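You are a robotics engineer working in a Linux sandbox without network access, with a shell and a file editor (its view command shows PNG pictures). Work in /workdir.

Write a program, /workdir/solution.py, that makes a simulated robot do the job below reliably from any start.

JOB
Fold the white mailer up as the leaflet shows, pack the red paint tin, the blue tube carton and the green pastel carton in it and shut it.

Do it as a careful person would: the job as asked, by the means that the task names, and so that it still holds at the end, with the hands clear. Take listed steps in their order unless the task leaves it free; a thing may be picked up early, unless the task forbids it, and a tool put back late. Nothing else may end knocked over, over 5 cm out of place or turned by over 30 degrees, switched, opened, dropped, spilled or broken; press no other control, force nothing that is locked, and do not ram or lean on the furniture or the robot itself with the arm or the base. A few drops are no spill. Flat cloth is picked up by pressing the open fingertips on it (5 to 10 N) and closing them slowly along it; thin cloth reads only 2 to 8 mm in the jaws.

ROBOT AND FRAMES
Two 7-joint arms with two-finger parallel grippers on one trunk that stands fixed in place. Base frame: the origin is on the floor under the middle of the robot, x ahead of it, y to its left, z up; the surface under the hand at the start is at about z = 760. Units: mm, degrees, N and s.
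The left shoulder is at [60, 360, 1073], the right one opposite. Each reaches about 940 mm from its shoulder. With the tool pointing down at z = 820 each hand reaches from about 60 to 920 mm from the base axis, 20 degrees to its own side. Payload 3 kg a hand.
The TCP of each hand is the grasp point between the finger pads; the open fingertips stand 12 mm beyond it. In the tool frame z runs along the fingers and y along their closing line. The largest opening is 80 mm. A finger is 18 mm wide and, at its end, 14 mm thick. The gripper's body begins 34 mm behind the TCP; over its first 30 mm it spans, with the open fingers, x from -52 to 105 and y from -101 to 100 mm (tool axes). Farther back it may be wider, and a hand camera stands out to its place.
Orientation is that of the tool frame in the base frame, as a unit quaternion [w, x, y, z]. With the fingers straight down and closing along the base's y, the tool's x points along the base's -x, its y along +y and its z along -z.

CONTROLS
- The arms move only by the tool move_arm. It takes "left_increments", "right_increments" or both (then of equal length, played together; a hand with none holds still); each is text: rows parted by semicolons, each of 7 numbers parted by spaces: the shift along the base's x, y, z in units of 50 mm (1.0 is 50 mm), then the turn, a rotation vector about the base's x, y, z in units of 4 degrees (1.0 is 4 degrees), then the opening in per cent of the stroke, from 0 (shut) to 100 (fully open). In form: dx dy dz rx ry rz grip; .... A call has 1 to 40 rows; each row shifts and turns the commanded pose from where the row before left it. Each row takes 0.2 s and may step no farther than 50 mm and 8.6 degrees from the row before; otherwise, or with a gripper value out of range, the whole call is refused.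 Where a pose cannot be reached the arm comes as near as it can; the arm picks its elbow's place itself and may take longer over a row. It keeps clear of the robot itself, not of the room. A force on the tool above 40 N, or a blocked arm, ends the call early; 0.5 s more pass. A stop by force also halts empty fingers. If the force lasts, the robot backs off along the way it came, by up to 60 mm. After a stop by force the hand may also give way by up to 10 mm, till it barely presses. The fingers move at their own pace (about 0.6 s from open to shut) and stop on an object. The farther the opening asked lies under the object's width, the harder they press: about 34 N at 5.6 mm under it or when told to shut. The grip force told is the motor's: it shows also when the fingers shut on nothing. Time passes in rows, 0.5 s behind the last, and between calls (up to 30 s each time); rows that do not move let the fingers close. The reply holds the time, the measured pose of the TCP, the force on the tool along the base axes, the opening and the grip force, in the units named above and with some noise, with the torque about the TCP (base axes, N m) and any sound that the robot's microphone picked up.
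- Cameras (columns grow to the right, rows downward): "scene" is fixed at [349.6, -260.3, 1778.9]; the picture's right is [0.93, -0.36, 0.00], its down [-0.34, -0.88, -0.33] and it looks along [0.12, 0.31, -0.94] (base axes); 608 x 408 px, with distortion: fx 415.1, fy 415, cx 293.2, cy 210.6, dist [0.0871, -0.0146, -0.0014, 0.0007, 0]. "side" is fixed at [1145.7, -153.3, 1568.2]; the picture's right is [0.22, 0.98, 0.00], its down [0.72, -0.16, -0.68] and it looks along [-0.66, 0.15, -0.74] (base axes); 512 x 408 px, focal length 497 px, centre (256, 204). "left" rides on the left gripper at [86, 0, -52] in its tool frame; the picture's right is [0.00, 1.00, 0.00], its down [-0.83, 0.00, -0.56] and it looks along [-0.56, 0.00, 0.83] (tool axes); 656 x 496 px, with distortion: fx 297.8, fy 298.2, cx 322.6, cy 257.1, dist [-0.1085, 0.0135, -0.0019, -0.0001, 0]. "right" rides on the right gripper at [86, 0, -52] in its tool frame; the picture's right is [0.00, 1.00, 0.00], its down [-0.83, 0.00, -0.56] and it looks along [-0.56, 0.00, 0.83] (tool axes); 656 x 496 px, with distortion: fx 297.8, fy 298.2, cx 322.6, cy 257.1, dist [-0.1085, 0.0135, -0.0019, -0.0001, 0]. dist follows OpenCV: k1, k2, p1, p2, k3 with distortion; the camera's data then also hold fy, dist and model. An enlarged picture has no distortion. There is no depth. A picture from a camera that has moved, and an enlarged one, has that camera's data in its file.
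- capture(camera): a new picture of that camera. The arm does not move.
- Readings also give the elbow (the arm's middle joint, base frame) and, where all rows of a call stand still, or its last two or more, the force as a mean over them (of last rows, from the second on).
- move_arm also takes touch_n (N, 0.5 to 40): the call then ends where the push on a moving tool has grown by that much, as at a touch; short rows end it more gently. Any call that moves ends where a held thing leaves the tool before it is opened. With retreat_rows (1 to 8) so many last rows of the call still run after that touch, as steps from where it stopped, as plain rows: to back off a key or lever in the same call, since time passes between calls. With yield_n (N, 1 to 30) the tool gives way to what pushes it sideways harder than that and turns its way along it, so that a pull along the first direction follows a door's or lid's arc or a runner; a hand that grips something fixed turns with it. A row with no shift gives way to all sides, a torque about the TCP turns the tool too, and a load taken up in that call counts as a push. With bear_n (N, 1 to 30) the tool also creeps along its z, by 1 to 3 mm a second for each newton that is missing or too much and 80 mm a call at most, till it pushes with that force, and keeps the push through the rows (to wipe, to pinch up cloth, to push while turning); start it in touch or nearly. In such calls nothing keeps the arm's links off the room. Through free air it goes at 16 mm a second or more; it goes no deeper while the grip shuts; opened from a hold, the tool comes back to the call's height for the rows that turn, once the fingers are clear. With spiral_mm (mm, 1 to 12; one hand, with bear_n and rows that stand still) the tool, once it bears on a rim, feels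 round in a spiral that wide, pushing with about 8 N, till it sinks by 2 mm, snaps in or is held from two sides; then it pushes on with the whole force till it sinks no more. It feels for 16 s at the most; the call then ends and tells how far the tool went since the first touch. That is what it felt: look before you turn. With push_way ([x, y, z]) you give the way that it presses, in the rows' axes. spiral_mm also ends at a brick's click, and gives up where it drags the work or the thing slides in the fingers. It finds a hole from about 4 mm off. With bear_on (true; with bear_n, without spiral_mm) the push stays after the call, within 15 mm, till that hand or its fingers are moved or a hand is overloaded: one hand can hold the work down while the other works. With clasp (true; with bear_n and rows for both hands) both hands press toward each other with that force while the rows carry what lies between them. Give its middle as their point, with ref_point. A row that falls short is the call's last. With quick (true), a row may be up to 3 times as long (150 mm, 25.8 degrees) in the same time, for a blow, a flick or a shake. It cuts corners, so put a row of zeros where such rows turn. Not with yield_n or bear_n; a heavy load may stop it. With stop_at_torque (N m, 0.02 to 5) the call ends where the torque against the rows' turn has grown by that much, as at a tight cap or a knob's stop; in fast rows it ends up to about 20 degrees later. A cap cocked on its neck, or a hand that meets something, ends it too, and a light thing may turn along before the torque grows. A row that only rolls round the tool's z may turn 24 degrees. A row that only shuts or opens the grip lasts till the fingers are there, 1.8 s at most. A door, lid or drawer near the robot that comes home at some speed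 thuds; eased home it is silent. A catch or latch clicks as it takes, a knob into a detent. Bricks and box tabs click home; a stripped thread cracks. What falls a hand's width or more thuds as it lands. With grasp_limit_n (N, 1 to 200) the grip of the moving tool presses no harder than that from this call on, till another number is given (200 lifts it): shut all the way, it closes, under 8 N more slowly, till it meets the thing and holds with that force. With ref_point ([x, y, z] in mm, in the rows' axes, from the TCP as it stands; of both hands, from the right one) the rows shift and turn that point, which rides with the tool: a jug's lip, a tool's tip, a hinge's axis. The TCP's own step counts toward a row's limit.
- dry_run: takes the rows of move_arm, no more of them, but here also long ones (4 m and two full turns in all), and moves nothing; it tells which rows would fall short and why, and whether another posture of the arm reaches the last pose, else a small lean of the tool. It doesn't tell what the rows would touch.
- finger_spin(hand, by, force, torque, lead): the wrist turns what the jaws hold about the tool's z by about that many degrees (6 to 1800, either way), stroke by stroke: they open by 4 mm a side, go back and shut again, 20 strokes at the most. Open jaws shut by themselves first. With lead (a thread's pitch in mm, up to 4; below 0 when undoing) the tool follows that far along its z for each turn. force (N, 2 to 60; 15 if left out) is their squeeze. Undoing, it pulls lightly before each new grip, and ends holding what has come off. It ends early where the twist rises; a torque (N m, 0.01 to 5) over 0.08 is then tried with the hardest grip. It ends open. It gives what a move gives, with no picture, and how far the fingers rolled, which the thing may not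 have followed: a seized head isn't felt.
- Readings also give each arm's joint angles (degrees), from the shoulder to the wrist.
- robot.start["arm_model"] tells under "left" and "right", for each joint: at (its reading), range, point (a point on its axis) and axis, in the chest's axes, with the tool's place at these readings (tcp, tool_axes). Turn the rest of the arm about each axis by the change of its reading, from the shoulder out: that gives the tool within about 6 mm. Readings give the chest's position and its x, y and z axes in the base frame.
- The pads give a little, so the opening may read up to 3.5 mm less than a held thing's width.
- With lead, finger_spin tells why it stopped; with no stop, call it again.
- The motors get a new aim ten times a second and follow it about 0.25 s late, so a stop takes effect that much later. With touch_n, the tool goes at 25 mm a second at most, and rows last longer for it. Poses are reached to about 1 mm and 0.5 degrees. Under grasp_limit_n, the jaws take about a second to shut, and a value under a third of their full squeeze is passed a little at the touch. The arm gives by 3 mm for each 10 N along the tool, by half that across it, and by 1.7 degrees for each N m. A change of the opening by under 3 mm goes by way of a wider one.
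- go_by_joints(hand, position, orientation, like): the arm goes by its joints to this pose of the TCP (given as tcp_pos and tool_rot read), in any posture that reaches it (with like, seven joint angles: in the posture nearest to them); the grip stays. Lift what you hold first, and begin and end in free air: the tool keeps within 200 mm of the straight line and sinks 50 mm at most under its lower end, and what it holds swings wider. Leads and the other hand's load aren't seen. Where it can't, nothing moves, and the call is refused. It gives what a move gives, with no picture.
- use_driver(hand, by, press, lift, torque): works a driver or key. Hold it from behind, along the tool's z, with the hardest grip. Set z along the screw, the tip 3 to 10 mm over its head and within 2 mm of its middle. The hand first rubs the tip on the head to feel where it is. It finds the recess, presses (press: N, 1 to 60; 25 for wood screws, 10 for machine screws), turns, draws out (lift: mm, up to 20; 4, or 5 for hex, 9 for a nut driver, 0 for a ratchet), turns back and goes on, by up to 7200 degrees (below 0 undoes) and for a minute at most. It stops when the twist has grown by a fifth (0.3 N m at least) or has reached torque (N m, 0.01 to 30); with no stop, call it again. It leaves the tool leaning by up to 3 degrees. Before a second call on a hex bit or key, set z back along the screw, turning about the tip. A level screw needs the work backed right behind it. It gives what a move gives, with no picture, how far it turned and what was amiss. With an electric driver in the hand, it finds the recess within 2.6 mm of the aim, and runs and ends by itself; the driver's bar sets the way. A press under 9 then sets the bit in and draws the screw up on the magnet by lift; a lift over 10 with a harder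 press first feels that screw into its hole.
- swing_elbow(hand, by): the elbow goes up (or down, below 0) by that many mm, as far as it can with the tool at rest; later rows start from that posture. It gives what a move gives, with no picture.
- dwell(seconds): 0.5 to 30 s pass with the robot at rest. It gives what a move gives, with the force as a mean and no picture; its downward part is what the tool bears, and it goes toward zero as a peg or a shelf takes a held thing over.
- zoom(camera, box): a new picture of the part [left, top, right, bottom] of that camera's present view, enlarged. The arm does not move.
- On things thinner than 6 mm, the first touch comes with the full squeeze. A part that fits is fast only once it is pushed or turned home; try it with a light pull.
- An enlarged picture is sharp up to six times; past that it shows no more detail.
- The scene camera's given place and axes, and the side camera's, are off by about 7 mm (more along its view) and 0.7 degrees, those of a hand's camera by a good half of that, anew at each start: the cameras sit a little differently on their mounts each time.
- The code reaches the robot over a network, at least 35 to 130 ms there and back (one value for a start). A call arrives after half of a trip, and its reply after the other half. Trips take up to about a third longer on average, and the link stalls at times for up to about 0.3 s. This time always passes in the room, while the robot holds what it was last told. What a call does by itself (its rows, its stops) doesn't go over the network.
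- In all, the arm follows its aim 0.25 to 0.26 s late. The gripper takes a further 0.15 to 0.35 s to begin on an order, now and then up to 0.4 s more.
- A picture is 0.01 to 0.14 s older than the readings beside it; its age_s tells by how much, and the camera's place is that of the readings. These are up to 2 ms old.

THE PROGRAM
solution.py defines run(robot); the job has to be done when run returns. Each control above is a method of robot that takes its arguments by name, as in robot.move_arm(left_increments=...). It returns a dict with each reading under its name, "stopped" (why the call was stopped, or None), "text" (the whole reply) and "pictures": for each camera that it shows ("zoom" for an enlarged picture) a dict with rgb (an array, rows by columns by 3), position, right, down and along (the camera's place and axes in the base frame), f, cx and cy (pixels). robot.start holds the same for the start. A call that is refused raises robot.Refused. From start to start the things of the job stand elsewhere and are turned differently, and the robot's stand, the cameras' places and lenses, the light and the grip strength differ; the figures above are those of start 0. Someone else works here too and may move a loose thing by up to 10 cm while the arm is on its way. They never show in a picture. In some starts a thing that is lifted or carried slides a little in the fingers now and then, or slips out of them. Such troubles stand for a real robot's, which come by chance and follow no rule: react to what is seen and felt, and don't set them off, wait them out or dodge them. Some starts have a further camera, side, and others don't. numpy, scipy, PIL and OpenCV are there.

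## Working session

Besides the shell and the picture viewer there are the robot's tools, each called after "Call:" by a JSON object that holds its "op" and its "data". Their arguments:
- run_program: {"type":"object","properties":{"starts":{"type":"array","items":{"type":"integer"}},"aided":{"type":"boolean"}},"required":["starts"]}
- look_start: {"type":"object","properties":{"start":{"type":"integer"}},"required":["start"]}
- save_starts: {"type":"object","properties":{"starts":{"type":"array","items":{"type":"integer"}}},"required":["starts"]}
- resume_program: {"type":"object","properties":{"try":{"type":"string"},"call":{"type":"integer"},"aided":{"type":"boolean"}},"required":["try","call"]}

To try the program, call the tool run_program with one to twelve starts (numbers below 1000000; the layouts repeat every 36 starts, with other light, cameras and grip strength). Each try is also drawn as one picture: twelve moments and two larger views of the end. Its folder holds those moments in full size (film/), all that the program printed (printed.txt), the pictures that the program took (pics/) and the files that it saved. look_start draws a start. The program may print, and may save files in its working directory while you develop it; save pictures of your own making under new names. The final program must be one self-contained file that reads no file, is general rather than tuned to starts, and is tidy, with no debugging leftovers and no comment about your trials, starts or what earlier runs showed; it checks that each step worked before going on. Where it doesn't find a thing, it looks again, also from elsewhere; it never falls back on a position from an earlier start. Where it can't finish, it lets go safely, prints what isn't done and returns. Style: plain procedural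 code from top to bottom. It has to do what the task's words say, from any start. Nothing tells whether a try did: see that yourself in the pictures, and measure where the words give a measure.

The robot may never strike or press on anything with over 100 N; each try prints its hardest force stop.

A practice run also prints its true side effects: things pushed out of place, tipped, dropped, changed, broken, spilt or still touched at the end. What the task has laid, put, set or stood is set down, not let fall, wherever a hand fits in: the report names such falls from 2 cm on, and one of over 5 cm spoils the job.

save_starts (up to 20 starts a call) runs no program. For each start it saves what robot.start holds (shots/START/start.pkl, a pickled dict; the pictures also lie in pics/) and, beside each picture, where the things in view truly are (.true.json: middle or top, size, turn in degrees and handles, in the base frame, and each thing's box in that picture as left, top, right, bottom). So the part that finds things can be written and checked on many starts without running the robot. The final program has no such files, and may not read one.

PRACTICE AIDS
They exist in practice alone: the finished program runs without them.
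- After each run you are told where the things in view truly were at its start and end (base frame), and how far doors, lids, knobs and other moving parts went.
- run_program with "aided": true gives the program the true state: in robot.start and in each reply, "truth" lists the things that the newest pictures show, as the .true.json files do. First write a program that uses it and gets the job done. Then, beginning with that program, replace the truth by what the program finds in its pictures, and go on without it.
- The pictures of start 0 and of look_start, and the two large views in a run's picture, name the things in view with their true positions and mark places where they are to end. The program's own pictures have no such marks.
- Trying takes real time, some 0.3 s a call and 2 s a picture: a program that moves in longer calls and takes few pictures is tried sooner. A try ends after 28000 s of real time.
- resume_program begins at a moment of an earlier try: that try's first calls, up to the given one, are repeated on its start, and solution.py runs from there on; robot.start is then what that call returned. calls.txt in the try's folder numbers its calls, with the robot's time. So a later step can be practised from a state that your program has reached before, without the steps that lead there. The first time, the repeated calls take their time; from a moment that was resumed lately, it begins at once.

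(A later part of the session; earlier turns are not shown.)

```bash
cd /workdir && cat p1.py
```

```text
# ---------------------------------------------------------------- pictures

def blur(image, sigma): return cv2.GaussianBlur(image, (0, 0), sigma)
def ramp(a, low, high): return np.clip((a - low) / (high - low), 0, 1).astype(np.float32)


def through(matrix, points):
    q = np.c_[points, np.ones(len(points))] @ matrix.T
    return q[:, :2] / q[:, 2:]


def as_view(s, picture, gap):
    """A hand's picture without distortion, in logarithmic colour, with its fingers (that far apart) masked."""
    K = V((picture['f'], 0, picture['cx']), (0, picture.get('fy', picture['f']), picture['cy']), (0, 0, 1))
    wide = K + V((0, 0, 50), (0, 0, 30), (0, 0, 0))
    rows, columns = picture['rgb'].shape[:2]
    u, v = cv2.initUndistortRectifyMap(K, V(*picture.get('dist', [0] * 5)), None, wide, (columns + 100, rows + 60), cv2.CV_32FC1)
    seen = ((u > 1) & (v > 1) & (u < columns - 2) & (v < rows - 2)).astype(np.uint8)
    lens = V((0, 1, 0), (-.828, 0, -.561), (-.561, 0, .828))
    for side in (1, -1):
        finger = V(*[(x, side * (gap / 2 + y), z) for z, half, back in ((15, 15, 20), (-12, 18, 34), (-32, 24, 64))
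                     for x in (-half, half) for y in (-6, back)])
        pixels = through(wide @ np.c_[lens, lens @ V(-86, 0, 52)], finger)
        cv2.fillConvexPoly(seen, cv2.convexHull(pixels.astype(np.int32)), 0)
    colours = np.log(cv2.remap(picture['rgb'].astype(np.float32), u, v, cv2.INTER_LINEAR) + 6)
    return SimpleNamespace(s=s, K=wide, at=V(*picture['position']), seen=seen, colours=colours,
                           axes=V(picture['right'], picture['down'], picture['along']))


def take_view(s):
    return as_view(s, G.robot.capture(camera=HAND[s])['pictures'][HAND[s]], width(s))


def view_from(x, y, apart, spin, height=340):
    """A view by each hand, the two standing that far to either side of (x, y)."""
    both({s: [(V(x, y - s * apart, TABLE + height), rz(s * spin) @ DOWN, 80), STAY, STAY] for s in HAND})
    return [take_view(s) for s in HAND]


def camera(view, mount=None):
    """The matrix that takes a point of the room into the picture."""
    mount = G.mount[view.s] if mount is None else mount
    R = Rot.from_rotvec(np.radians(mount[:3])).as_matrix() @ view.axes
    return view.K @ np.c_[R, -R @ (view.at + mount[3:] @ view.axes)]


def on_table(P):
    return np.c_[P[:, :2], P[:, 2] * TABLE + P[:, 3]]


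def grid(corner, step):
    return V((step, 0, corner[0]), (0, step, corner[1]), (0, 0, 1))


def plan(view, image, corner, size, step):
    """The image laid out on the table (columns along x, rows along y), and where it is valid."""
    H = on_table(camera(view)) @ grid(corner, step)
    def warp(a): return cv2.warpPerspective(a, H, size, flags=cv2.INTER_LINEAR | cv2.WARP_INVERSE_MAP)
    x, y = np.meshgrid(np.arange(size[0]) * step + corner[0], np.arange(size[1]) * step + corner[1])
    near = np.hypot(x - view.at[0], y - view.at[1]) < 1.6 * (view.at[2] - TABLE)
    return warp(image), (warp(view.seen.astype(np.float32)) > .99) & near


def matches(views, levels):
    """For each two views, the pixels at which they show the same spots of the table's pattern."""
    corner, size, step = (250, -650), (400, 870), 1.5
    patterns, masks, pairs = [], [], []
    for view in views:
        grey, valid = plan(view, view.colours[..., 1], corner, size, step)
        patterns.append(np.clip(128 + 150 * (blur(grey, .8) - blur(grey, 6)), 0, 255).astype(np.uint8))
        masks.append(cv2.erode(valid.astype(np.uint8), np.ones((25, 25)), borderValue=0))
    for i, j in combinations(range(len(views)), 2):
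        a = cv2.goodFeaturesToTrack(patterns[i], 150, .08, 12, mask=masks[i] & masks[j], blockSize=9)
        if a is not None:
            b = cv2.calcOpticalFlowPyrLK(patterns[i], patterns[j], a, None, winSize=(21, 21), maxLevel=levels)[0]
            back = cv2.calcOpticalFlowPyrLK(patterns[j], patterns[i], b, None, winSize=(21, 21), maxLevel=levels)[0]
            good = (np.linalg.norm(back - a, axis=2) < .3) & (np.linalg.norm(b - a, axis=2) < 15)
            pairs.append([(views[k], through(on_table(camera(views[k])) @ grid(corner, step), spots[good]))
                          for k, spots in ((i, a), (j, b))])
    return pairs


def calibrate(views):
    """Find how the cameras sit on the hands: all views have to agree on the table's pattern."""
    usual = np.tile((2, 2, 2, 20, 20, 20), 2)
    def misfit(m):
        mounts = {1: m[:6], -1: m[6:]}
        spots = [[through(np.linalg.inv(on_table(camera(view, mounts[view.s]))), pixels) for view, pixels in pair]
                 for pair in pairs]
        return np.concatenate([(a - b).ravel() for a, b in spots] + [m / usual])
    m = np.zeros(12)
    for levels in (2, 1):
        G.mount = {1: m[:6], -1: m[6:]}
        pairs = matches(views, levels)
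        for scale in (2, .4):
            m = least_squares(misfit, m, loss='cauchy', f_scale=scale, x_scale=usual).x
    G.mount = {1: m[:6], -1: m[6:]}
    return (np.abs(misfit(m)) < .6).sum() > 400


def table_edge(views):
    """The x of the table's front edge: the long line where the dark floor gives way to the bright cloth."""
    steps = []
    for view in views:
        grey, valid = plan(view, view.colours[..., 1], (240, -550), (160, 550), 2)
        steps.append(np.where(valid[:, 4:] & valid[:, :-4], np.clip(grey[:, 4:] - grey[:, :-4], -.5, .5), np.nan))
    steps = np.vstack(steps)
    return 244 + 2 * int(np.argmax(blur(np.nansum(steps, 0) / (np.isfinite(steps).sum(0) + 200), 1)))


# ---------------------------------------------------------------- models and their fit to the pictures

# The blank's panels: the panel it hangs on, its crease (axis and place) and its outline on the side of +x.
PANELS = {
    'floor': (None, 'y', 0, [(88, -54), (88, 54)]),
    'front': ('floor', 'y', -54, [(85, -112.5), (85, -54)]),
    'back': ('floor', 'y', 54, [(85, 54), (85, 113)]),
    'lid': ('back', 'y', 113, [(77.5, 113), (77.5, 217.5)]),
    'flap': ('lid', 'y', 217.5, [(72.8, 217.5), (72.8, 249), (70, 259), (62, 267.5), (51, 270.5)]),
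    'front ear': ('front', 'x', 85, [(85, -57.3), (134.3, -57.3), (134.3, -94.5), (109.5, -109), (85, -110.5)]),
    'back ear': ('back', 'x', 85, [(85, 57.3), (134.3, 57.3), (134.3, 94.5), (109.5, 109), (85, 110.5)]),
    'wing': ('lid', 'x', 77, [(77, 210.5), (127, 193), (127, 160), (115, 141), (102, 126), (85, 116.5), (77, 115.5)]),
    'outer': ('floor', 'x', 88.2, [(88.2, -55.3), (147.3, -55.3), (147.3, 55.3), (88.2, 55.3)]),
    'top': ('outer', 'x', 147.3, [(147.3, -51), (154.2, -51), (154.2, 51), (147.3, 51)]),
    'inner': ('top', 'x', 154.2, [(154.2, -48), (210.3, -48), (212, -38), (212, 38), (210.3, 48), (154.2, 48)])}
FOLDS = [key for name, (parent, axis, _, _) in PANELS.items() if parent
         for key in ([(name, 1), (name, -1)] if axis == 'x' else [name])]


def mailer_faces(state):
    """Both faces of each panel, in the mailer's frame, with the folds at the angles that the state gives."""
    faces, frames = [], {}
    for name, (parent, axis, at, outline) in PANELS.items():
        for s in (1, -1) if axis == 'x' else (0,):
            angle = state.get((name, s) if s else name, 0)
            c, n = cos(angle), sin(angle) * np.sign(at)
            fold = V((c, 0, -n * s), (0, 1, 0), (n * s, 0, c)) if s else V((1, 0, 0), (0, c, -n), (0, n, c))
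            crease = V(s * at, 0, 1.5) if s else V(0, at, 1.5)
            R, t = frames.get((parent, s)) or frames.get((parent, 0)) or (np.eye(3), V(0, 0, 1))
            R, t = frames[name, s] = R @ fold, t + R @ (crease - fold @ crease)
            corners = cv2.convexHull(np.float32([(k * x, y) for x, y in outline for k in ((s,) if s else (1, -1))]))[:, 0]
            faces += [corners @ R[:, :2].T + 3 * R[:, 2] + t, corners[::-1] @ R[:, :2].T + t]
    return faces


def item_faces(state):
    corners = V(*product((-.5, .5), (-.5, .5), (0, 1))) * ITEMS[state['name']] + (0, 0, state['level'])
    return [corners[list(face)] for face in ((1, 5, 7, 3), (0, 4, 5, 1), (4, 6, 7, 5), (6, 2, 3, 7), (2, 0, 1, 3))]


def faces_in_room(state):
    R = rz(state['yaw'])
    return [face @ R.T + place(state) for face in (item_faces if state['name'] in ITEMS else mailer_faces)(state)]


def silhouette(P, faces, shape):
    mask, handedness = np.zeros(shape, np.float32), np.linalg.det(P[:, :3])
    for face in faces:
        q = face @ P[:, :3].T + P[:, 3]
        if q[:, 2].min() > .05 * np.abs(q[:, 2]).max():
            pixels = np.clip(16 * q[:, :2] / q[:, 2:], -1e5, 1e5).astype(np.int32)
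            if cv2.contourArea(pixels, oriented=True) * handedness < 0:
                cv2.fillConvexPoly(mask, pixels, 1, shift=4)
    return mask


def likeness(view, name):
    """How much each pixel looks like the named thing. The card is less yellow than the table and all on it."""
    r, g, b = cv2.split(blur(view.colours, .7))
    if name in ITEMS:
        excess = {'red': r - g - np.abs(g - b), 'blue': b - np.maximum(r, g) + .03, 'green': g - np.maximum(r, b) + .02}
        return ramp(excess[name.split()[0]], .1, .3)
    yellow = (r + g) / 2 - b
    flat, valid = plan(view, np.dstack([yellow, r - g, g]), (G.edge - 20, -500), (140, 330), 3)
    blank = valid & (blur(np.abs(flat - blur(flat, 2)).max(2), 2) < .02) & (flat[..., 2] > np.percentile(flat[valid, 2], 40))
    if blank.sum() > 100:
        G.white[view.s] = np.median(flat[blank], 0)[:2]
    return ramp(np.abs(yellow - G.white[view.s][0]), .09, .03) * ramp(np.abs(r - g - G.white[view.s][1]), .2, .1)


def learnt_likeness(view, state):
    """The same for the mailer, from the colours that this view has within and around its expected outline."""
    r, g, b = cv2.split(blur(view.colours, .7))
    bins = tuple((ramp(a, low, high) * 31).astype(int) for a, low, high in (((r + g) / 2 - b, -.2, .6), (r - g, -.4, .5), (g, 2, 5.6)))
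    mask, shares = silhouette(camera(view), faces_in_room(state), g.shape), []
    for region in (cv2.erode(mask, np.ones((9, 9))), cv2.dilate(mask, np.ones((61, 61))) - cv2.dilate(mask, np.ones((9, 9)))):
        counts = np.zeros((32, 32, 32))
        np.add.at(counts, bins, region * view.seen)
        shares.append(gaussian_filter(counts, .8)[bins] / (counts.sum() + 1))
    return (shares[0] / (shares[0] + shares[1] + 2e-5)).astype(np.float32)


def contrast(image, seen, sigma):
    seen = seen.astype(np.float32)
    return (image - blur(image * seen, sigma) / (blur(seen, sigma) + 1e-3)) * seen


def search(views, maps, state, yaws, reach, step=4):
    """The thing's best place within reach (along x and y) of where the state has it, and its best turn."""
    middle, m = place(state)[:2], (V(*reach) / step).astype(int)
    n = int((1.2 * max(np.linalg.norm(face - place(state), axis=1).max() for face in faces_in_room(state)) + 20) / step)
    flats = [contrast(*plan(view, image, middle - (m + n) * step, tuple(2 * (m + n) + 1), step), 20 / step)
             for view, image in zip(views, maps)]
    cameras = [np.linalg.inv(on_table(camera(view)) @ grid(middle - n * step, step)) @ camera(view) for view in views]
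    found = []
    for yaw in yaws:
        faces = faces_in_room({**state, 'yaw': yaw})
        score = sum(cv2.matchTemplate(flat, silhouette(P, faces, (2 * n + 1, 2 * n + 1)), cv2.TM_CCORR)
                    for flat, P in zip(flats, cameras))
        cell = np.unravel_index(score.argmax(), score.shape)[::-1]
        found.append((score.max(), *middle + (cell - m) * step, yaw))
    return {**state, **dict(zip(('x', 'y', 'yaw'), max(found)[1:]))}


def scorer(views, maps, sigma):
    """A function that tells how well the outline for a state lies on the outline in the pictures."""
    pictures = [(camera(view), contrast(image, view.seen, sigma)) for view, image in zip(views, maps)]
    def score(state):
        faces = faces_in_room(state)
        return sum(float(silhouette(P, faces, image.shape).ravel() @ image.ravel()) for P, image in pictures)
    return score


def refine(views, maps, state, steps):
    """Vary the state's values, in steps from the given sizes down, for as long as the fit gets better."""
    for sigma, scales in ((8, (1, .5)), (2.5, (.25, .12))):
        score = scorer(views, maps, sigma)
        best = score(state)
        for scale in scales:
            for _ in range(8):
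                before = best
                for key, sign in product(steps, (1, -1)):
                    trial = {**state, key: state[key] + sign * scale * steps[key]}
                    value = score(trial)
                    if value > best:
                        best, state = value, trial
                if best == before:
                    break
    return state


def agreement(views, maps, state):
    """How much more the pictures look like the thing just inside its outline than just outside (up to 1)."""
    inside, outside = [], []
    for view, image in zip(views, maps):
        mask = silhouette(camera(view), faces_in_room(state), image.shape)
        for values, spread in ((inside, cv2.erode), (outside, cv2.dilate)):
            values += list(image[(spread(mask, np.ones((3, 3))) != spread(mask, np.ones((9, 9)))) & (view.seen > 0)])
    return np.mean(inside) - np.mean(outside) if min(len(inside), len(outside)) > 100 else 0


def fit_mailer(views, state, reach, turn, unsure=()):
    """The mailer as the views show it near that state, with the folds that are unsure measured anew; or None."""
    maps = [learnt_likeness(view, state) if reach[0] < 100 else likeness(view, 'mailer') for view in views]
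    state = search(views, maps, state, state['yaw'] + np.arange(-turn, turn + 1, 4), reach)
    for _ in range(2):
        maps = [learnt_likeness(view, state) for view in views]
        state = refine(views, maps, state, dict(x=4, y=4, yaw=1.5))
        score = scorer(views, maps, 8)
        for key in unsure:
            angles = range(-72 if key == 'lid' else 0, 115, 6)
            state[key] = max(angles, key=lambda a: score({**state, key: a}) - .1 * abs(a - state[key]))
        walls = () if max(state['outer', s] for s in HAND) > 80 else ('front', 'back')
        loose = [key for key in (*walls, 'lid', 'flap') if state[key]] + list(unsure)
        state = refine(views, maps, state, {'x': 3, 'y': 3, 'yaw': 1.2, **dict.fromkeys(loose, 4)})
    G.quality = agreement(views, maps, state)
    return state if G.quality > .45 else None


def fit_item(views, state, reach):
    """The item as the views show it within reach of that state; or None. Other things may have its colour."""
    maps = rest = [likeness(view, state['name']) for view in views]
    candidates = []
    while len(candidates) < 5 and all(quality < .8 for quality, _ in candidates):
        found = state
        for within in (reach, (45, 45)):
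            found = search(views, rest, found, range(-90, 90, 10), within, 3)
        found = refine(views, maps, found, dict(x=4, y=4, yaw=5))
        candidates.append((agreement(views, maps, found), found))
        rest = [image * (blur(silhouette(camera(view), faces_in_room(found), image.shape), 5) < .01)
                for view, image in zip(views, rest)]
    G.quality, found = max(candidates, key=lambda candidate: candidate[0])
    return found if G.quality > .62 else None


# ---------------------------------------------------------------- looking

def survey():
    """Look the table over: how the cameras sit, where its edge is, and where the blank and the items lie."""
    views = []
    for turned in (0, 25):
        home(1, -1, elbows=UP)
        for x, apart, spin, height in ((440, 340, 0, 340), (500, 150, 0, 340), (520, 260, 90, 340), (480, 300, 165, 340), (520, 250, 45, 200)):
            views += view_from(x + turned, 0, apart, spin - turned * (spin > 0), height)
        if calibrate(views):
            G.edge = table_edge(views)
            high = [view for view in views if view.at[2] > TABLE + 330]
            flat = dict(dict.fromkeys(FOLDS, 0), name='mailer', x=G.edge + 200, y=0, yaw=0)
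            G.box = fit_mailer(high, flat, (220, 350), 180)
            G.items = {name: fit_item(high, anywhere(name), (200, 680)) for name in ITEMS}
            if G.box and all(G.items.values()):
                return home(1, -1)
    raise Unfinished('the mailer and the three things are not all to be seen')


def anywhere(name):
    return dict(name=name, x=G.edge + 190, y=0, yaw=0, level=0)


def look(*unsure):
    """Find the mailer anew, and measure the folds that are unsure."""
    views, middle = [], place(G.box) + mailer_axes() @ V(0, 0 if G.box['back'] else 55, 0)
    for ahead, spin, reach, turn in ((-20, 90, 20, 4), (-110, 55, 130, 40), (70, 125, 220, 180)):
        views += view_from(min(middle[0] + ahead, 640), middle[1], 150, spin)
        box = fit_mailer(views, G.box, (reach, reach), turn, unsure)
        if box:
            G.box = box
            return home(1, -1)
    raise Unfinished('the mailer is not to be seen as it should be')


def look_for(name):
    """Find an item anywhere on the table."""
    views, elbows = [], G.elbows
    home(1, -1, elbows=UP)
    for x, apart, spin in ((G.edge + 120, 340, 0), (G.edge + 120, 150, 0), (520, 260, 90), (500, 340, -50)):
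        views += view_from(x, 0, apart, spin)
        item = fit_item(views, anywhere(name), (200, 680))
        if item:
            G.items[name] = item
            return home(1, -1, elbows=elbows)
    raise Unfinished('the %s is not to be seen' % name)
```

```bash
cd /workdir && cat p2.py
```

```text
# ---------------------------------------------------------------- handling the items

def above(item, tips, grip=None):
    return place(item) + (0, 0, 12 + tips), rz(item['yaw']) @ DOWN, grip


def finger_room(name, other):
    """How far the other item is from where the open fingers go down beside this one."""
    item, half = G.items[name], ITEMS[name][1] / 2
    fingers = V(*product((-9, 0, 9), (-half - 23, -half - 8, half + 8, half + 23), (0,))) @ rz(item['yaw']).T + place(item)
    local = (fingers - place(G.items[other])) @ rz(G.items[other]['yaw'])
    return (np.abs(local) - V(*ITEMS[other]) / 2)[:, :2].max(1).min()


def sight(s, name, tips, spin):
    """Go over the item and look at it from there. Tells whether it lies where the hand has gone."""
    item = G.items[name]
    item['yaw'] = wrap(item['yaw'] - s * spin, 180) + s * spin
    move(s, above(item, tips, 80), STAY)
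    found = fit_item([take_view(s)], item, (130, 130))
    if found:
        found['yaw'] = wrap(found['yaw'] - item['yaw'], 180) + item['yaw']
        G.items[name] = found
    return found and np.linalg.norm(place(found) - place(item))


def pick(s, name, tips, spin):
    """Grip the item across its middle and lift it a little."""
    for _ in range(6):
        off = sight(s, name, 150, spin)
        if off is None:
            look_for(name)
        elif off < 25:
            off = sight(s, name, 60, spin)
            if off is None or off > 6:
                move(s, shift(s, (0, 0, 90)))
                continue
            item, wide = G.items[name], ITEMS[name][1]
            move(s, above(item, 28, wide + 16))
            if not move(s, above(item, tips), step=5, touch_n=4):
                move(s, opening(0), STAY, STAY)
                if wide - 5 < width(s) < wide + 2:
                    return move(s, above(item, 30), step=15, carrying=True)
            move(s, opening(wide + 24), STAY, shift(s, (0, 0, 120)))
    raise Unfinished('the %s cannot be picked up' % name)


def check_held(s, name):
    if width(s) < ITEMS[name][1] - 6:
        raise Mishap('the %s slipped out' % name)


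def out_of_the_way(item):
    length, wide, _ = ITEMS[item['name']]
    reach = (length * abs(sin(item['yaw'])) + wide * abs(cos(item['yaw']))) / 2
    gap = place(item) - place(G.box) - mailer_axes() @ V(0, 55, 0)
    return abs(item['y'] - LINE / 2) > 365 + LINE / 2 + reach and abs(gap[1]) > 240 + reach and np.linalg.norm(gap) > 250 + reach


def park(name):
    """Set the item down toward the table's end, clear of the folding."""
    item = G.items[name]
    s = -1 if item['y'] > (place(G.box) + mailer_axes() @ V(0, 55, 0))[1] else 1
    spots = [dict(item, x=G.edge + x, y=-s * y, yaw=0) for x in range(75, 240, 30) for y in range(400, 620, 20)]
    spots = [spot for spot in spots if out_of_the_way(spot)
             and all(np.linalg.norm(place(spot) - place(G.items[other])) > 115 for other in ITEMS if other != name)]
    spot = min(spots, key=lambda spot: np.linalg.norm(place(spot) - place(item)) + abs(spot['y']))
    pick(s, name, 5, 20)
    move(s, above(spot, 30), step=25, carrying=True)
    check_held(s, name)
    move(s, above(spot, 5.5), step=5, touch_n=4, carrying=True)
    move(s, opening(width(s) + 16), STAY, STAY, above(spot, 130))
    G.items[name] = spot


def clear_room():
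    """Move aside the items that lie where the mailer is folded, or too near each other to be gripped."""
    for _ in range(9):
        home(1, -1, elbows=ASLANT)
        room = {name: {other: finger_room(name, other) for other in ITEMS if other != name} for name in ITEMS}
        names = [name for name in ITEMS if not out_of_the_way(G.items[name]) or any(room[other].get(name, 99) < 3 for other in ITEMS)]
        if not names:
            return
        name = max(names, key=lambda name: (min(3, *room[name].values()), abs(G.items[name]['y'])))
        try:
            park(name)
        except Mishap as trouble:
            print('Moving the %s aside: %s' % (name, trouble))
            back_off()
            look_for(name)
    raise Unfinished('there is no room to fold the mailer')


def in_box(s, name):
    """Whether the hand sees the item lying in the mailer."""
    expected = dict(G.items[name], x=G.box['x'], y=G.box['y'], level=G.level)
    move(s, pose(s, (0, -20, 170), 20, grip=80), STAY)
    found = fit_item([take_view(s)], expected, (60, 60))
    return found and (np.abs(mailer_axes().T @ (place(found) - place(G.box))) < (66, 42, 1)).all()


def pack(s, name):
    """Lay the item lengthwise on what is in the mailer. The hand leans to the front to pass the lid."""
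    low = max(26.5, G.level + 13)
    def at(x, y, z): return pose(s, (x, y, z), 90, 12)
    pick(s, name, 7, 75)
    move(s, at(220, -60, 40), at(160, -60, 86), at(0, -60, 86), at(0, -4, 85), at(0, 7, low + 16), step=30, carrying=True)
    check_held(s, name)
    move(s, at(0, 8.5, low), step=4, touch_n=4, carrying=True)
    move(s, opening(width(s) + 6), STAY, STAY, at(0, 4, low + 24), at(0, -8, 90), at(0, -40, 130), step=30)
```

```bash
cd /workdir && cat p3.py
```

```text
# ---------------------------------------------------------------- bringing the blank into place

# Pairs of spots on the flat blank at which the two hands can press.
PRESS_SPOTS = [((-180, 0), (180, 0)), ((-180, -25), (100, 175)), ((-110, -82), (100, 175)), ((-55, -85), (40, 245)),
               ((-30, -85), (-30, 245)), ((180, -25), (-100, 175)), ((110, -82), (-100, 175)), ((55, -85), (-40, 245))]


def slide(goal, turn):
    """Press on the flat blank with both hands, side by side, and carry its middle to the goal while turning it."""
    middle, axes = V(0, 55, 0), mailer_axes()
    start, halfway = place(G.box) + axes @ middle, rz(turn / 2) @ axes
    def abreast(pair):
        line = halfway @ (V(*pair[0], 0) - (*pair[1], 0))
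        return abs(line[1]) / np.linalg.norm(line)
    pair = [V(*spot, 0) - middle for spot in max(PRESS_SPOTS, key=abreast)]
    spots = dict(zip((1, -1), sorted(pair, key=lambda spot: (halfway @ spot)[1])))
    def at(s, k, z): return start + (goal - start) * k + rz(turn * k) @ axes @ spots[s] + V(0, 0, 12 + z), DOWN, 0
    both({s: [at(s, 0, 110)] for s in HAND})
    both({s: [at(s, 0, 9)] for s in HAND})
    push = dict(bear_n=6, push_way=[0, 0, -1])
    both({s: [STAY] * 7 for s in HAND}, **push)
    n = 2 + int((np.linalg.norm(goal - start) + 3.3 * abs(turn)) / 4)
    for part in np.array_split(np.arange(1, n + 1), 1 + n // 39):
        both({s: [at(s, k / n, G.aim[s][0][2] - TABLE - 12) for k in part] for s in HAND}, **push)
    both({s: [shift(s, (0, 0, 110))] for s in HAND})
    x, y, _ = goal - rz(turn) @ axes @ middle
    G.box.update(x=x, y=y, yaw=G.box['yaw'] + turn)


def slide_toward_edge():
    turn = wrap(-90 - G.box['yaw'])
    slides = max(1, np.ceil(abs(turn) / 62))
    slide(V(G.edge + (137 if slides == 1 else 185), 0, TABLE), turn / slides)


def at_edge():
    """Whether the blank lies square, with its front wall jutting out over the table's edge."""
    return abs(wrap(G.box['yaw'] + 90)) < 4 and abs(G.box['x'] - G.edge - 82) < 8 and abs(G.box['y']) < 60


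def check_pinch(s, what):
    if not 1.3 < width(s) < 5:
        raise Mishap('the fingers have missed the ' + what)


def carry(x, y, yaw):
    """Pinch the front wall and slide the mailer to this place."""
    def at(z, grip): return pose(-1, (40, -59, z), 90, tx=6, grip=grip)
    move(-1, at(100, 40), at(36, 40), at(36, 0), STAY)
    check_pinch(-1, 'front wall')
    start = V(G.box['x'], G.box['y'], yaw + wrap(G.box['yaw'] - yaw))
    change, path = V(x, y, yaw) - start, []
    for k in np.linspace(0, 1, 3 + int((np.linalg.norm(change[:2]) + 4 * abs(change[2])) / 18)):
        G.box.update(zip(('x', 'y', 'yaw'), start + k * change))
        path.append(at(37, 0))
    move(-1, *path, at(36, 0), at(36, 30), STAY, at(100, 30))


def lies_at(x, y, yaw):
    return np.hypot(G.box['x'] - x, G.box['y'] - y) < 20 and abs(wrap(G.box['yaw'] - yaw)) < 6


# ---------------------------------------------------------------- folding
# Card springs back by some two fifths, so each fold is taken well past square and held there for a while.

def front_wall():
    """Push against the jutting edge of the front wall, so that it rises with the finger, and fold it over."""
    def at(y, z, lean, up=0): return pose(-1, (58, y, z), 180, tx=lean, at=(0, 9, up), grip=0)
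    both({1: [pose(1, (110, 25, 130), 110, grip=80), pose(1, (88, 25, 60), 180), pose(1, (88, 25, 8), 180)],
          -1: [pose(-1, (130, -100, 140), 110, grip=0), at(-122, 70, 12), at(-122, 1, 12, 13)]})
    press(1, 22)
    if G.box['front'] < 20:
        push = dict(bear_n=7, push_way=list(way(-1, (0, 1, 0))))
        move(-1, *[STAY] * 7, **push)
        move(-1, *[shift(-1, (0, 58.5 * (1 - cos(a)), 58.5 * sin(a))) for a in np.linspace(0, 40, 12)[1:]], step=4, **push)
    else:
        move(-1, at(-104, 16, 12, 13), at(-94, 30, 14), step=9)
    arc = [at(-83, 42, 15), at(-69, 44, 18), at(-53, 43, 18), at(-39, 36, 18), at(-27, 30, 18), at(-21, 25, 18)]
    move(-1, *arc, *[STAY] * 18, step=9)
    move(-1, at(-33, 38, 18), at(-55, 47, 18), at(-80, 40, 18), at(-95, 45, 18), at(-95, 90, 10), step=20)
    move(1, shift(1, (0, 0, 90)))
    G.box['front'] = 78


def meet_edge(s, d):
    """Lower the fingers to the table and move them along d till they push against the card's edge."""
    move(s, shift(s, (0, 0, -16)), step=4, touch_n=2)
    push = dict(bear_n=4, push_way=list(way(s, d)))
    for k in range(5):
        before = reading(s, 'tcp_pos')
        move(s, *[shift(s, (0, 0, .3 * (k == 0)))] * 5, **push)
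        if -force(s) @ way(s, d) > 2.2 and (reading(s, 'tcp_pos') - before) @ way(s, d) < 1.5:
            return push
    raise Mishap("the finger has missed the card's edge")


def back_wall():
    """Lift the far edge with one finger, get the other finger under it, and fold the back wall over by the lid."""
    def at(p, spin, lean, roll, finger, up=0): return pose(1, p, spin, -lean, roll, rz(spin) @ (29.5 * finger, -9, up), 30)
    move(-1, pose(-1, (190, -8, 110), 90, ty=15, at=(9, 0, 0), grip=46), pose(-1, (177, -8, 8), 90, ty=15, at=(9, 0, 0)))
    press(-1, 20)
    move(1, at((-42, 278, 90), 5, 0, 0, -1), at((-42, 278, 8), 5, 0, 0, -1))
    push = meet_edge(1, (0, -1, 0))
    p = finger_point(1, rz(5) @ (-29.5, -9, 0))
    move(1, at(p + (0, -1, 23), 5, 0, 20, -1), at(p + (0, -1.5, 25), 0, 18, 20, -1), at(p + (0, -1.5, 27), -2, 18, 20, -1), turn=3, **push)
    x, y, _ = finger_point(1, rz(-2) @ (29.5, -9, 18))
    rim = [at((x, 54 + (y - 54) * cos(a), 1.5 + (y - 54) * sin(a)), spin, lean, roll, 1, up) for a, spin, lean, roll, up in (
        (9, -2, 22, 14, 17), (13, -2, 25, 6, 16), (20, 0, 27, 0, 15), (28, 2, 28, 0, 15), (36, 2, 28, 0, 15), (45, 2, 25, 0, 15),
        (52, 2, 20, 0, 15))]
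    move(1, *rim, step=10, turn=4)
    arc = [pose(1, (x, 54 + r * cos(a), 1.5 + r * sin(a)), spin, lean, min(18, a - 55), (14.5, -9, 0), 0) for a, r, lean, spin in (
        (57, 204, -18, 0), (62, 202, -15, 0), (70, 201, -8, 0), (80, 200, 0, 0), (90, 200, 0, 5), (100, 198, -3, 10),
        (110, 195, -8, 15), (120, 190, -14, 20), (130, 182, -20, 20), (140, 165, -25, 20), (146, 130, -28, 20), (150, 85, -28, 20))]
    move(1, *arc, *[STAY] * 45, step=18)
    move(1, *arc[-2:1:-1], pose(1, (x, 160, 200), ty=15), pose(1, (120, 160, 240)), pose(1, (240, 120, 220)), step=30)
    home(1)
    move(-1, shift(-1, (10, 0, 100)))
    G.box.update(back=80, lid=7)


def hold_front(s, x, lean, y):
    """Pinch the front wall, set it upright and hold the mailer down by it."""
    def at(z, grip, out=0, y=y): return pose(s, (x + out * sin(lean), y, z), 90, tx=-54 - y, ty=lean, grip=grip)
    move(s, at(140, 30, 105, -70), at(85, 30, 50), at(38, 30), at(38, 0), STAY, at(38, 0, y=-54.5))
    check_pinch(s, 'front wall')
    press(s, 12)
    G.box['front'] = 89


def let_go(s):
    p, R, _ = G.aim[s]
    move(s, opening(30), STAY, (p - 35 * R[:, 2], None, None), (p - 70 * R[:, 2] + way(s, (0, -60, 0)), None, None),
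         pose(s, (200, -110, 150), 90, grip=30))


def back_ear(s):
    """Reach behind the ear from under the wing, and sweep it in."""
    def at(a, r, spin, lean, out, grip, off=1.5):
        p = V(85, 57 + max(0, a - 110) * .2, 34) + r * V(cos(a), -sin(a), 0) + off * V(sin(a), cos(a), 0)
        return pose(s, p, spin, lean * cos(spin), lean * sin(spin) + out, rz(spin) @ V(grip / 2, 9, 0), grip)
    p, R, _ = at(0, 34, 90, 25, 0, 80, 30)
    move(s, *[(p + way(s, d), R, 80) for d in ((70, 0, 70), (30, 0, 5), (0, 0, 0))])
    arc = [at(0, 34, 90, 25, 0, 80), at(20, 34, 75, 25, 0, 80), at(40, 33, 55, 25, 0, 66), at(60, 32, 35, 22, 0, 52),
           at(80, 31, 12, 16, 9, 40), at(100, 30, 0, 14, 16, 36), at(120, 30, 0, 14, 17, 36), at(140, 31, 0, 15, 17, 36),
           at(162, 32, 0, 16, 17, 36)]
    move(s, *arc, *[STAY] * 20, step=8, turn=7)
    move(s, *arc[-2:4:-1], at(75, 33, 0, 14, 14, 50), step=14)
    move(s, shift(s, (10, -12, 60)), step=25)
    G.box['back ear', s] = 90


def front_ear(s):
    def at(a, r=38, off=1.5):
        p = V(85, -57, 24) + r * V(cos(a), sin(a), 0) + off * V(sin(a), -cos(a), 0)
        return pose(s, p, ty=12, at=(-14.5, 9 if a <= 90 else -9, 0), grip=0)
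    p, R, _ = at(0, 32, 16)
    move(s, (p + V(0, 0, 70), R, 0), (p, R, 0))
    arc = [at(0, 32), at(20, 36), at(40), at(60, 42), at(85, 44), at(100, 28), at(120, 34), at(140), at(154)]
    move(s, *arc, *[STAY] * 20, step=8)
    move(s, *arc[-2:4:-1], at(70, 30), step=14)
    move(s, shift(s, (22, -10, 80)), step=25)
    G.box['front ear', s] = 90


def ears(s):
    hold_front(-s, 57, 28, -59)
    back_ear(s)
    front_ear(s)
    home(s)
    let_go(-s)


def stand_back_wall(s):
    """Push the sagging back wall upright again, so that its ears lie low enough for the side wall to roll over them."""
    def at(a, x=35): return pose(s, (x, 54 + 203 * cos(a), 1.5 + 203 * sin(a)), ty=15, at=(0, -9, 0), grip=0)
    move(s, at(72, 200), at(53, 200), at(53), step=30)
    move(s, at(62), at(72), at(83), at(96), *[STAY] * 10, at(83), at(72), at(72, 200), step=20)
    G.box.update(back=87, lid=7)


def astride(s, grip, z, x=90.5):
    """The jaws astride a side wall, with the outer one at x."""
    return pose(s, (x - grip / 2, -8, z), grip=grip)


def raise_side(s):
    """Lift the side's edge as for the back wall, stand the outer wall up, and roll the inner wall over it."""
    def at(p, spin, lean, roll, finger, up=0): return pose(s, p, 90 + spin, roll, lean, rz(spin) @ (-9, 29.5 * finger, up), 30)
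    def rim(a, lean, roll, up): return at((88 + (x - 88) * cos(a), y, 1.5 + (x - 88) * sin(a)), -2, lean, roll, -1, up)
    def up(a, r, roll, lean): return pose(s, (89.7 + r * cos(a), y, 1.5 + r * sin(a)), 90, roll, lean, (-9, -14.5, 0), 0)
    def over(a, spin, grip, y=-10, roll=0):
        p = V(88.2 - 46 * sin(a), y, 60.6 + 46 * cos(a)) + 1.5 * V(cos(a), 0, sin(a))
        return pose(s, p, spin, roll, 10, (-(grip / 2 + 14.5) * cos(spin) - 9 * sin(spin), 0, 0), grip)
    move(s, at((220, 29, 80), 5, 0, 0, 1), at((220, 29, 8), 5, 0, 0, 1))
    push = meet_edge(s, (-1, 0, 0))
    p = finger_point(s, rz(5) @ (-9, 29.5, 0), 90)
    move(s, at(p + (-1, 0, 20), 5, 0, 18, 1), at(p + (-2, 0, 23), 0, 16, 18, 1), at(p + (-2.5, 0, 25), -2, 16, 18, 1), turn=3, **push)
    x, y, _ = finger_point(s, rz(-2) @ (-9, -29.5, 17), 90)
    move(s, rim(13, 22, 14, 17), rim(16, 27, 9, 16), rim(21, 34, 4, 16), rim(29, 40, 0, 17), rim(40, 40, 0, 18), step=8, turn=4)
    move(s, up(48, 106, 5, 36), up(58, 106, 10, 27), up(68, 107, 18, 19), up(80, 107, 18, 14),
         over(0, 90, 0, y + 14, 18), over(25, 90, 0, y + 14, 18), over(35, 45, 0, -14, 10), over(40, 0, 0), step=10)
    move(s, over(45, 0, 48), over(65, 0, 48), astride(s, 48, 70), astride(s, 48, 50), astride(s, 48, 38), step=8)


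def lock_side(s):
    """Squeeze the side wall together, then push it down with a light grip till its two tabs click into their slots."""
    G.clicks = 0
    move(s, astride(s, 36, 30), STAY, step=6)
    for push in (18, 22, 26):
        move(s, astride(s, 24, 27), STAY, astride(s, 16, 27), STAY, astride(s, 0, 27, 85.2), STAY, STAY, step=6, grasp_limit_n=200)
        if not 7 < width(s) < 12:
            break
        move(s, *[STAY] * 14, bear_n=push, push_way=[0, 0, -1], grasp_limit_n=10)
        if G.clicks:
            move(s, opening(14), STAY)
            move(s, *[STAY] * 8, bear_n=16, push_way=[0, 0, -1])
            break
    move(s, opening(30), STAY, shift(s, (0, 0, 70)), shift(s, (60, -50, 100)), grasp_limit_n=200)
    return G.clicks > 0


def side_wall(s):
    hold_front(-s, 50, 28, -55)
    if G.box['back'] < 83:
        stand_back_wall(s)
    raise_side(s)
    G.locked[s] = lock_side(s)
    G.box.update({('outer', s): 90, ('top', s): 88, ('inner', s): 92})
    home(s)
    let_go(-s)


def wing(s):
    """Take the lid's wing between the open jaws and fold it onto the lid."""
    def at(x, y, z, grip=38): return pose(s, (x, y + grip / 2, z), 90, ty=68, at=(-9, 0, 0), grip=grip)
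    hold_front(-s, 10, 13, -54.5)
    arc = [at(110, 82, 105), at(110, 68, 105), at(109, 54, 105), at(103, 41, 106), at(92, 31, 108), at(78, 25, 111),
           at(62, 23, 114), at(47, 24, 116, 34), at(44, 32, 116, 24), at(44, 36, 116, 20)]
    move(s, pose(s, (220, 100, 150), 90, ty=35, grip=38), at(150, 85, 115), arc[0])
    move(s, *arc[1:], *[STAY] * 25, step=7)
    move(s, *arc[-2:4:-1], at(110, 25, 115), at(160, 25, 130), pose(s, (220, 25, 160), 90, ty=30), step=20)
    G.box['wing', s] = 89
    home(s)
    let_go(-s)


def tuck_flap():
    """Pinch the flap and fold it, while bending the lid far back, so that it stays clear of the packing."""
    def at(back, fold, grip=0, r=30):
        p = V(25, 54, 60.5) + 104.5 * V(0, sin(back), cos(back)) + r * V(0, sin(back - fold), cos(back - fold))
        return pose(1, p + V(max(0, r - 30) * .4, 0, 0), 90, fold - back, 20, grip=grip)
    hold_front(-1, 10, 13, -54.5)
    move(1, pose(1, (170, 50, 270), 90, ty=20, grip=40), at(-2, 0, 40, 75), at(-2, 0, 40), at(-2, 0), STAY)
    check_pinch(1, 'tuck flap')
    arc = [at(10, 12), at(22, 28), at(35, 45), at(48, 62), at(62, 77), at(76, 90), at(90, 100), at(104, 108)]
    move(1, *arc, *[STAY] * 15, at(90, 96), at(74, 80), at(57, 62), step=12, turn=5)
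    move(1, at(57, 62, 30), STAY, at(57, 62, 30, 90), pose(1, (170, 60, 220), 90, ty=20))
    G.box.update(back=90, lid=-55, flap=58)
    home(1)
    let_go(-1)


def shut():
    """Push the lid over, steer its flap in behind the front wall between the open jaws, and press it home."""
    def on_lid(a, r, off, x): return V(x, 58, 60.5) + r * V(0, -sin(a), cos(a)) + off * V(0, cos(a), sin(a))
    def behind(a, r, off, pitch=0, x=60): return beside(1, on_lid(a, r, off, x), pitch, grip=0)
    def at(a, r, pitch=0): return beside(1, on_lid(a, r, 1.5, 57), pitch, (9, 24, 0), 48)
    def fold(a, flap, depth):
        """One jaw on the lid at angle a, the other that deep down the flap, which it holds at that angle."""
        slant = np.degrees(np.arcsin(depth * sin(flap) / 46.5))
        return at(a, 104.5 + depth * cos(flap) - 46.5 * cos(slant), a - 90 + slant)
    lie_down(-1)
    move(-1, *[beside(-1, (x, -8, z), at=(9, 0, 0), grip=50) for x, z in ((130, 90), (85.5, 70))])
    press(-1, 18)
    lie_down(1)
    move(1, behind(-60, 88, 40, x=130), behind(-60, 88, 40))
    move(1, behind(-50, 86, 22), behind(-30, 84, 21), behind(0, 84, 17), behind(20, 84, 18), behind(34, 84, 18, -20),
         behind(46, 72, 10.5, -44, 55), step=12)
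    move(1, opening(48), STAY, at(46, 88, -40), fold(46, 45, 41), step=8)
    for stage in ((46, 60, 42), (46, 74, 40), (46, 86, 37), (46, 100, 35), (48, 110, 34), (56, 110, 32), (64, 106, 28), (72, 100, 21)):
        move(1, fold(*stage), STAY, step=6, turn=4)
    move(1, at(73, 60), at(77, 82), at(88, 86), step=6, turn=4)
    move(1, *[STAY] * 20, bear_n=10, push_way=[0, 0, -1])
    for s in HAND:
        move(s, shift(s, (0, 0, 12)), shift(s, (10, 0, 40)), beside(s, (210, 20, 170)), step=15)
    G.box.update(lid=90, flap=90)


# ---------------------------------------------------------------- the job

def achieve(what, step, done, unsure=(), tries=3):
    """Do the step and look at what came of it, until it is done."""
    for _ in range(tries):
        if done():
            return
        try:
            step()
            home(1, -1)
        except Mishap as trouble:
            print('Trying to %s: %s' % (what, trouble))
            back_off()
        look(*unsure)
    if not done():
        raise Unfinished('could not ' + what)


def bring_to(x, y, yaw):
    achieve('slide the mailer into place', lambda: carry(x, y, yaw), lambda: lies_at(x, y, yaw))


def fold_up():
    home(1, -1, elbows=OUT)
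    achieve('bring the blank to the edge', slide_toward_edge, at_edge, tries=7)
    achieve('fold the front wall', front_wall, lambda: G.box['front'] > 60, ['front'])
    bring_to(G.edge + 82, -30, -100 - (G.edge - 320) / 4)    # turned so that the far edge is within reach
    achieve('fold the back wall', back_wall, lambda: G.box['back'] > 55, ['back'])
    G.line = LINE
    bring_to(min(590, G.edge + 220), LINE, -90)
    for s in (1, -1):
        achieve('fold the ears in', lambda: ears(s), lambda: min(G.box['front ear', s], G.box['back ear', s]) > 60)
    for s in (-1, 1):
        achieve('roll the side wall in', lambda: side_wall(s), lambda: G.locked[s] and G.box['outer', s] > 75, [('outer', s)])
    home(1, -1, elbows=UP)
    for s in (-1, 1):
        achieve("fold the lid's wing", lambda: wing(s), lambda: G.box['wing', s] > 70, [('wing', s)])
    achieve('fold the tuck flap', tuck_flap, lambda: G.box['lid'] < -35 and G.box['flap'] > 30, ['lid', 'flap'])


def pack_all():
    G.level = 3
    home(1, -1, elbows=ASLANT)
    for name, (_, _, high) in ITEMS.items():
        for _ in range(4):
            s = -1 if G.items[name]['y'] > G.box['y'] else 1
            try:
                pack(s, name)
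            except Mishap as trouble:
                print('Packing the %s: %s' % (name, trouble))
                back_off()
            if in_box(s, name):
                break
            look_for(name)
        else:
            raise Unfinished('could not pack the ' + name)
        G.level += high
        home(1, -1)
        look()


def run(robot):
    G.robot, G.reply, G.aim, G.clicks, G.line, G.elbows = robot, robot.start, {}, 0, 0, UP
    G.white, G.locked = {s: V(.06, .02) for s in HAND}, {s: False for s in HAND}
    for s in HAND:
        take_aim_from_readings(s, min(80, width(s)))
    stages = [('find the things', survey), ('make room', clear_room), ('fold the mailer up', fold_up), ('pack it', pack_all),
              ('shut it', lambda: achieve('shut the lid', shut, lambda: G.box['lid'] > 82, ['lid']))]
    for k, (_, stage) in enumerate(stages):
        try:
            stage()
        except (Unfinished, Mishap, robot.Refused) as trouble:
            back_off()
            return print('Stopped: %s. Not done: %s.' % (trouble, ', '.join(name for name, _ in stages[k:])))
    print('The mailer is folded, packed and shut.')
```

```bash
cd /workdir && cat dev.py mk.sh s1.py lg
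```

```text
# ---- dev wrapper: records calls, logs vision against the truth, may override
import sys,pickle,time
np.set_printoptions(precision=1, suppress=True, linewidth=160)
D=SimpleNamespace(n=0,dump=[],true={},when={},looks=[],caps=0,extra=False,override=True,rep=False,verbose=False,stop=None,last={})
NAMES={'front wall':'front','back wall':'back','lid':'lid','tuck flap':'flap'}
for _w,_s in (('left',-1),('right',1)):
    for _a,_b in (('front ear','front ear'),('back ear','back ear'),('lid wing','wing'),('outer wall','outer'),('wall top','top'),('inner wall','inner')): NAMES[_w+' '+_a]=(_b,_s)
SHORT={v:(''.join(w[0] for w in k.split()) if ' ' in k else k) for k,v in NAMES.items()}
def log(*a):
    if D.rep: print(*a)
    else:
        with open('log.txt','a') as f: print(*a,file=f)
def fm(v,d=0): return '('+' '.join('%.*f'%(d,x) for x in v)+')'
def note(r):
    for t in r.get('truth',[]): D.true[t['name']]=t; D.when[t['name']]=D.n
def true_box(since=0):
    b={}; m=D.true.get('white mailer')
    if m and D.when['white mailer']>=since: b=dict(x=m['centre'][0],y=m['centre'][1],yaw=m['yaw'])
    for k,v in NAMES.items():
        if D.when.get('white mailer '+k,-1)>=since: b[v]=D.true['white mailer '+k]['now']
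    return b
def true_item(name,level=0):
    t=D.true.get(name); return t and dict(name=name,x=t['centre'][0],y=t['centre'][1],yaw=t['yaw'],level=level)
def caller():
    f=sys._getframe(2); o=[]
    while f and len(o)<2:
        if f.f_code.co_name not in('both','move','call','<lambda>','take_view','view_from','take_posture','achieve','look','<listcomp>'): o.append(f.f_code.co_name)
        f=f.f_back
    return o[0]
def save(): 
    if not D.rep: pickle.dump(D.dump,open('dump.pkl','wb')); pickle.dump(D.looks,open('looks.pkl','wb'))
class Proxy:
    def __init__(s,robot): s.r=robot; s.start=robot.start; s.Refused=robot.Refused; D.rep=type(robot).__module__=='rep'; note(robot.start)
    def __getattr__(s,name):
        def call(**kw):
            r=getattr(s.r,name)(**kw); D.n+=1; note(r); D.caps+=name=='capture'; tag=caller()
            hands=[h for h in HAND if HAND[h]+'_increments' in kw or kw.get('hand')==HAND[h]]; has=getattr(G,'box',None)
            D.dump.append(dict({k:v for k,v in r.items() if k!='pictures'},n=D.n,tag=tag,c=place(G.box) if has else V(0,0,760),R=mailer_axes() if has else np.eye(3),cmd=dict(G.aim),hands=hands,kw={k:v for k,v in kw.items() if 'incr' not in k}))
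            e=[l[-150:] for l in r['text'].split('\n') if 'reach' in l.lower()]
            if r['stopped'] and ('touch_n' not in kw or tag!='meet_edge'): e.append('STOP '+r['stopped'][:90])
            if D.rep: e+=['%s:%.0f'%kv for kv in s.r.touch.items() if kv[1]>.3 and (not ('pad' in kv[0] and (kv[1]<12 or '>fw' in kv[0])) or ':' in kv[0].split('>')[1])]; s.r.touch={}
            if D.verbose and has:
                A=true_box(D.n); ch={SHORT[k]:a for k,a in A.items() if k in SHORT and abs(a-D.last.get(SHORT[k],0))>1.9}; D.last.update(ch)
                for h in hands:
                    R=Rot.from_quat(np.roll(r[HAND[h]+'_tool_rot'],-1)).as_matrix()
                    e.insert(0,'%s%s F%s w%.1f'%(HAND[h][0],fm(mailer_axes().T@(r[HAND[h]+'_tcp_pos']+12*R[:,2]-place(G.box))*(h,1,1),1),fm(mailer_axes().T@r[HAND[h]+'_wrist_force']*(h,1,1),1),r[HAND[h]+'_gripper_width']))
                e.insert(0,' '.join('%s=%.0f'%kv for kv in ch.items())+' |')
            if e: log('#%d %s'%(D.n,tag),*e,r.get('heard',''))
            return r
        return call
_fit_mailer,_fit_item,_look,_run=fit_mailer,fit_item,look,run
def record(kind,views,state,args,res,tb):
    D.looks.append(dict(kind=kind,n=D.n,caps=[v.cap for v in views],gaps=[v.gap for v in views],state=dict(state),args=args,res=res and dict(res),truth=tb,mount=dict(G.mount),edge=G.edge,white=dict(G.white)))
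_take_view=take_view
def take_view(s):
    if D.rep: return None
    v=_take_view(s); v.cap=D.caps-1; v.gap=width(s); v.n=D.n; return v
def fit_mailer(views,state,reach,turn,unsure=()):
    if D.rep: b={**state,**{k:v for k,v in true_box().items() if k in('x','y','yaw','front','back','lid','flap',*unsure)}}; b['x']+=D.err[0]; b['y']+=D.err[1]; b['yaw']+=D.err[2]; log('STATE',' '.join('%s=%.0f'%(SHORT[k],a) for k,a in true_box().items() if k in SHORT and abs(a)>1)); return b
    t=time.time(); res=_fit_mailer(views,state,reach,turn,unsure); tb=true_box(views[0].n-1); t=time.time()-t; more=[]
    if D.extra and len(views)==2:
        middle=place(G.box)+mailer_axes()@V(0,0 if G.box['back'] else 55,0)
        for ahead,spin in D.extra: more+=view_from(min(middle[0]+ahead,640),middle[1],150,spin)
        tb=true_box(views[0].n-1)
    record('mailer',views+more,state,(reach,turn,unsure),res,tb)
    o='L%d t%.0f q%.2f'%(D.n,G.reply['t'],G.quality)
    if res and 'x' in tb: e=V(res['x']-tb['x'],res['y']-tb['y'],wrap(res['yaw']-tb['yaw'])); o+=' e'+fm(e,1)
    elif res: o+=fm([res['x'],res['y'],res['yaw']])
    keys=[k for k in SHORT if (k in unsure or k in tb and abs(tb[k]-(res or state)[k])>7) or not tb and k in('back','lid','flap') and state['back']]
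    log(o,' '.join('%s=%s/%s'%(SHORT[k],'%.0f'%(res or state)[k],'%.0f'%tb[k] if k in tb else '?') for k in keys))
    if D.override and 'x' in tb:
        if not res or np.abs(e).max()>3.5: log('OVERRIDE pose'); res={**state,**tb}
        for k in unsure:
            if abs(res[k]-tb.get(k,state[k]))>12: log('OVERRIDE',k); res[k]=tb.get(k,state[k])
    save(); return res
def fit_item(views,state,reach):
    if D.rep: return true_item(state['name'],state['level'])
    res=_fit_item(views,state,reach); t=true_item(state['name'],state['level']); fresh=t and D.when[state['name']]>=views[0].n-1
    record('item',views,state,(reach,),res,t if fresh else None)
    e=V(res['x']-t['x'],res['y']-t['y'],wrap(res['yaw']-t['yaw'],180)) if res and fresh else None
    if not res or e is not None and np.abs(e).max()>2.9 or G.quality<.65: log('I%d %s q%.2f'%(D.n,state['name'][:3],G.quality),'none' if e is None else fm(e,1))
    if D.override and fresh and (not res or np.abs(e).max()>6): log('OVERRIDE item'); return t
    return res
def run(robot):
    global print
    if not D.__dict__.get('err'): D.err=(0,0,0)
    if type(robot).__module__!='rep':
        import builtins
        def print(*a,**k): builtins.print(*a,**k); k or log('SAY',*[str(x)[:160] for x in a])
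    try: (D.__dict__.get('main') or _run)(Proxy(robot))
    finally: save()
#!/bin/bash
cat p0.py p1.py p2.py p3.py dev.py "$@" > solution.py
D.extra=[(-110,55),(70,125)]
#!/bin/bash
# lg [n]  : STATE / STOP / notes of the n newest runs
for d in $(ls -d /workdir/runs/* | sort | tail -${1:-1}); do echo "== ${d##*/}"; cat $(find $d -name log.txt) | awk '!/^#/||(/STOP|reach|[Ss]ound|click/&&!/STOP touch/)' | sed 's/(the readings.*//; s/; the commanded.*//; s/the force on the tool passed its limit at//' | cut -c1-${2:-170} | head -${3:-14}; cat $d/printed.txt | tail -5; done
```

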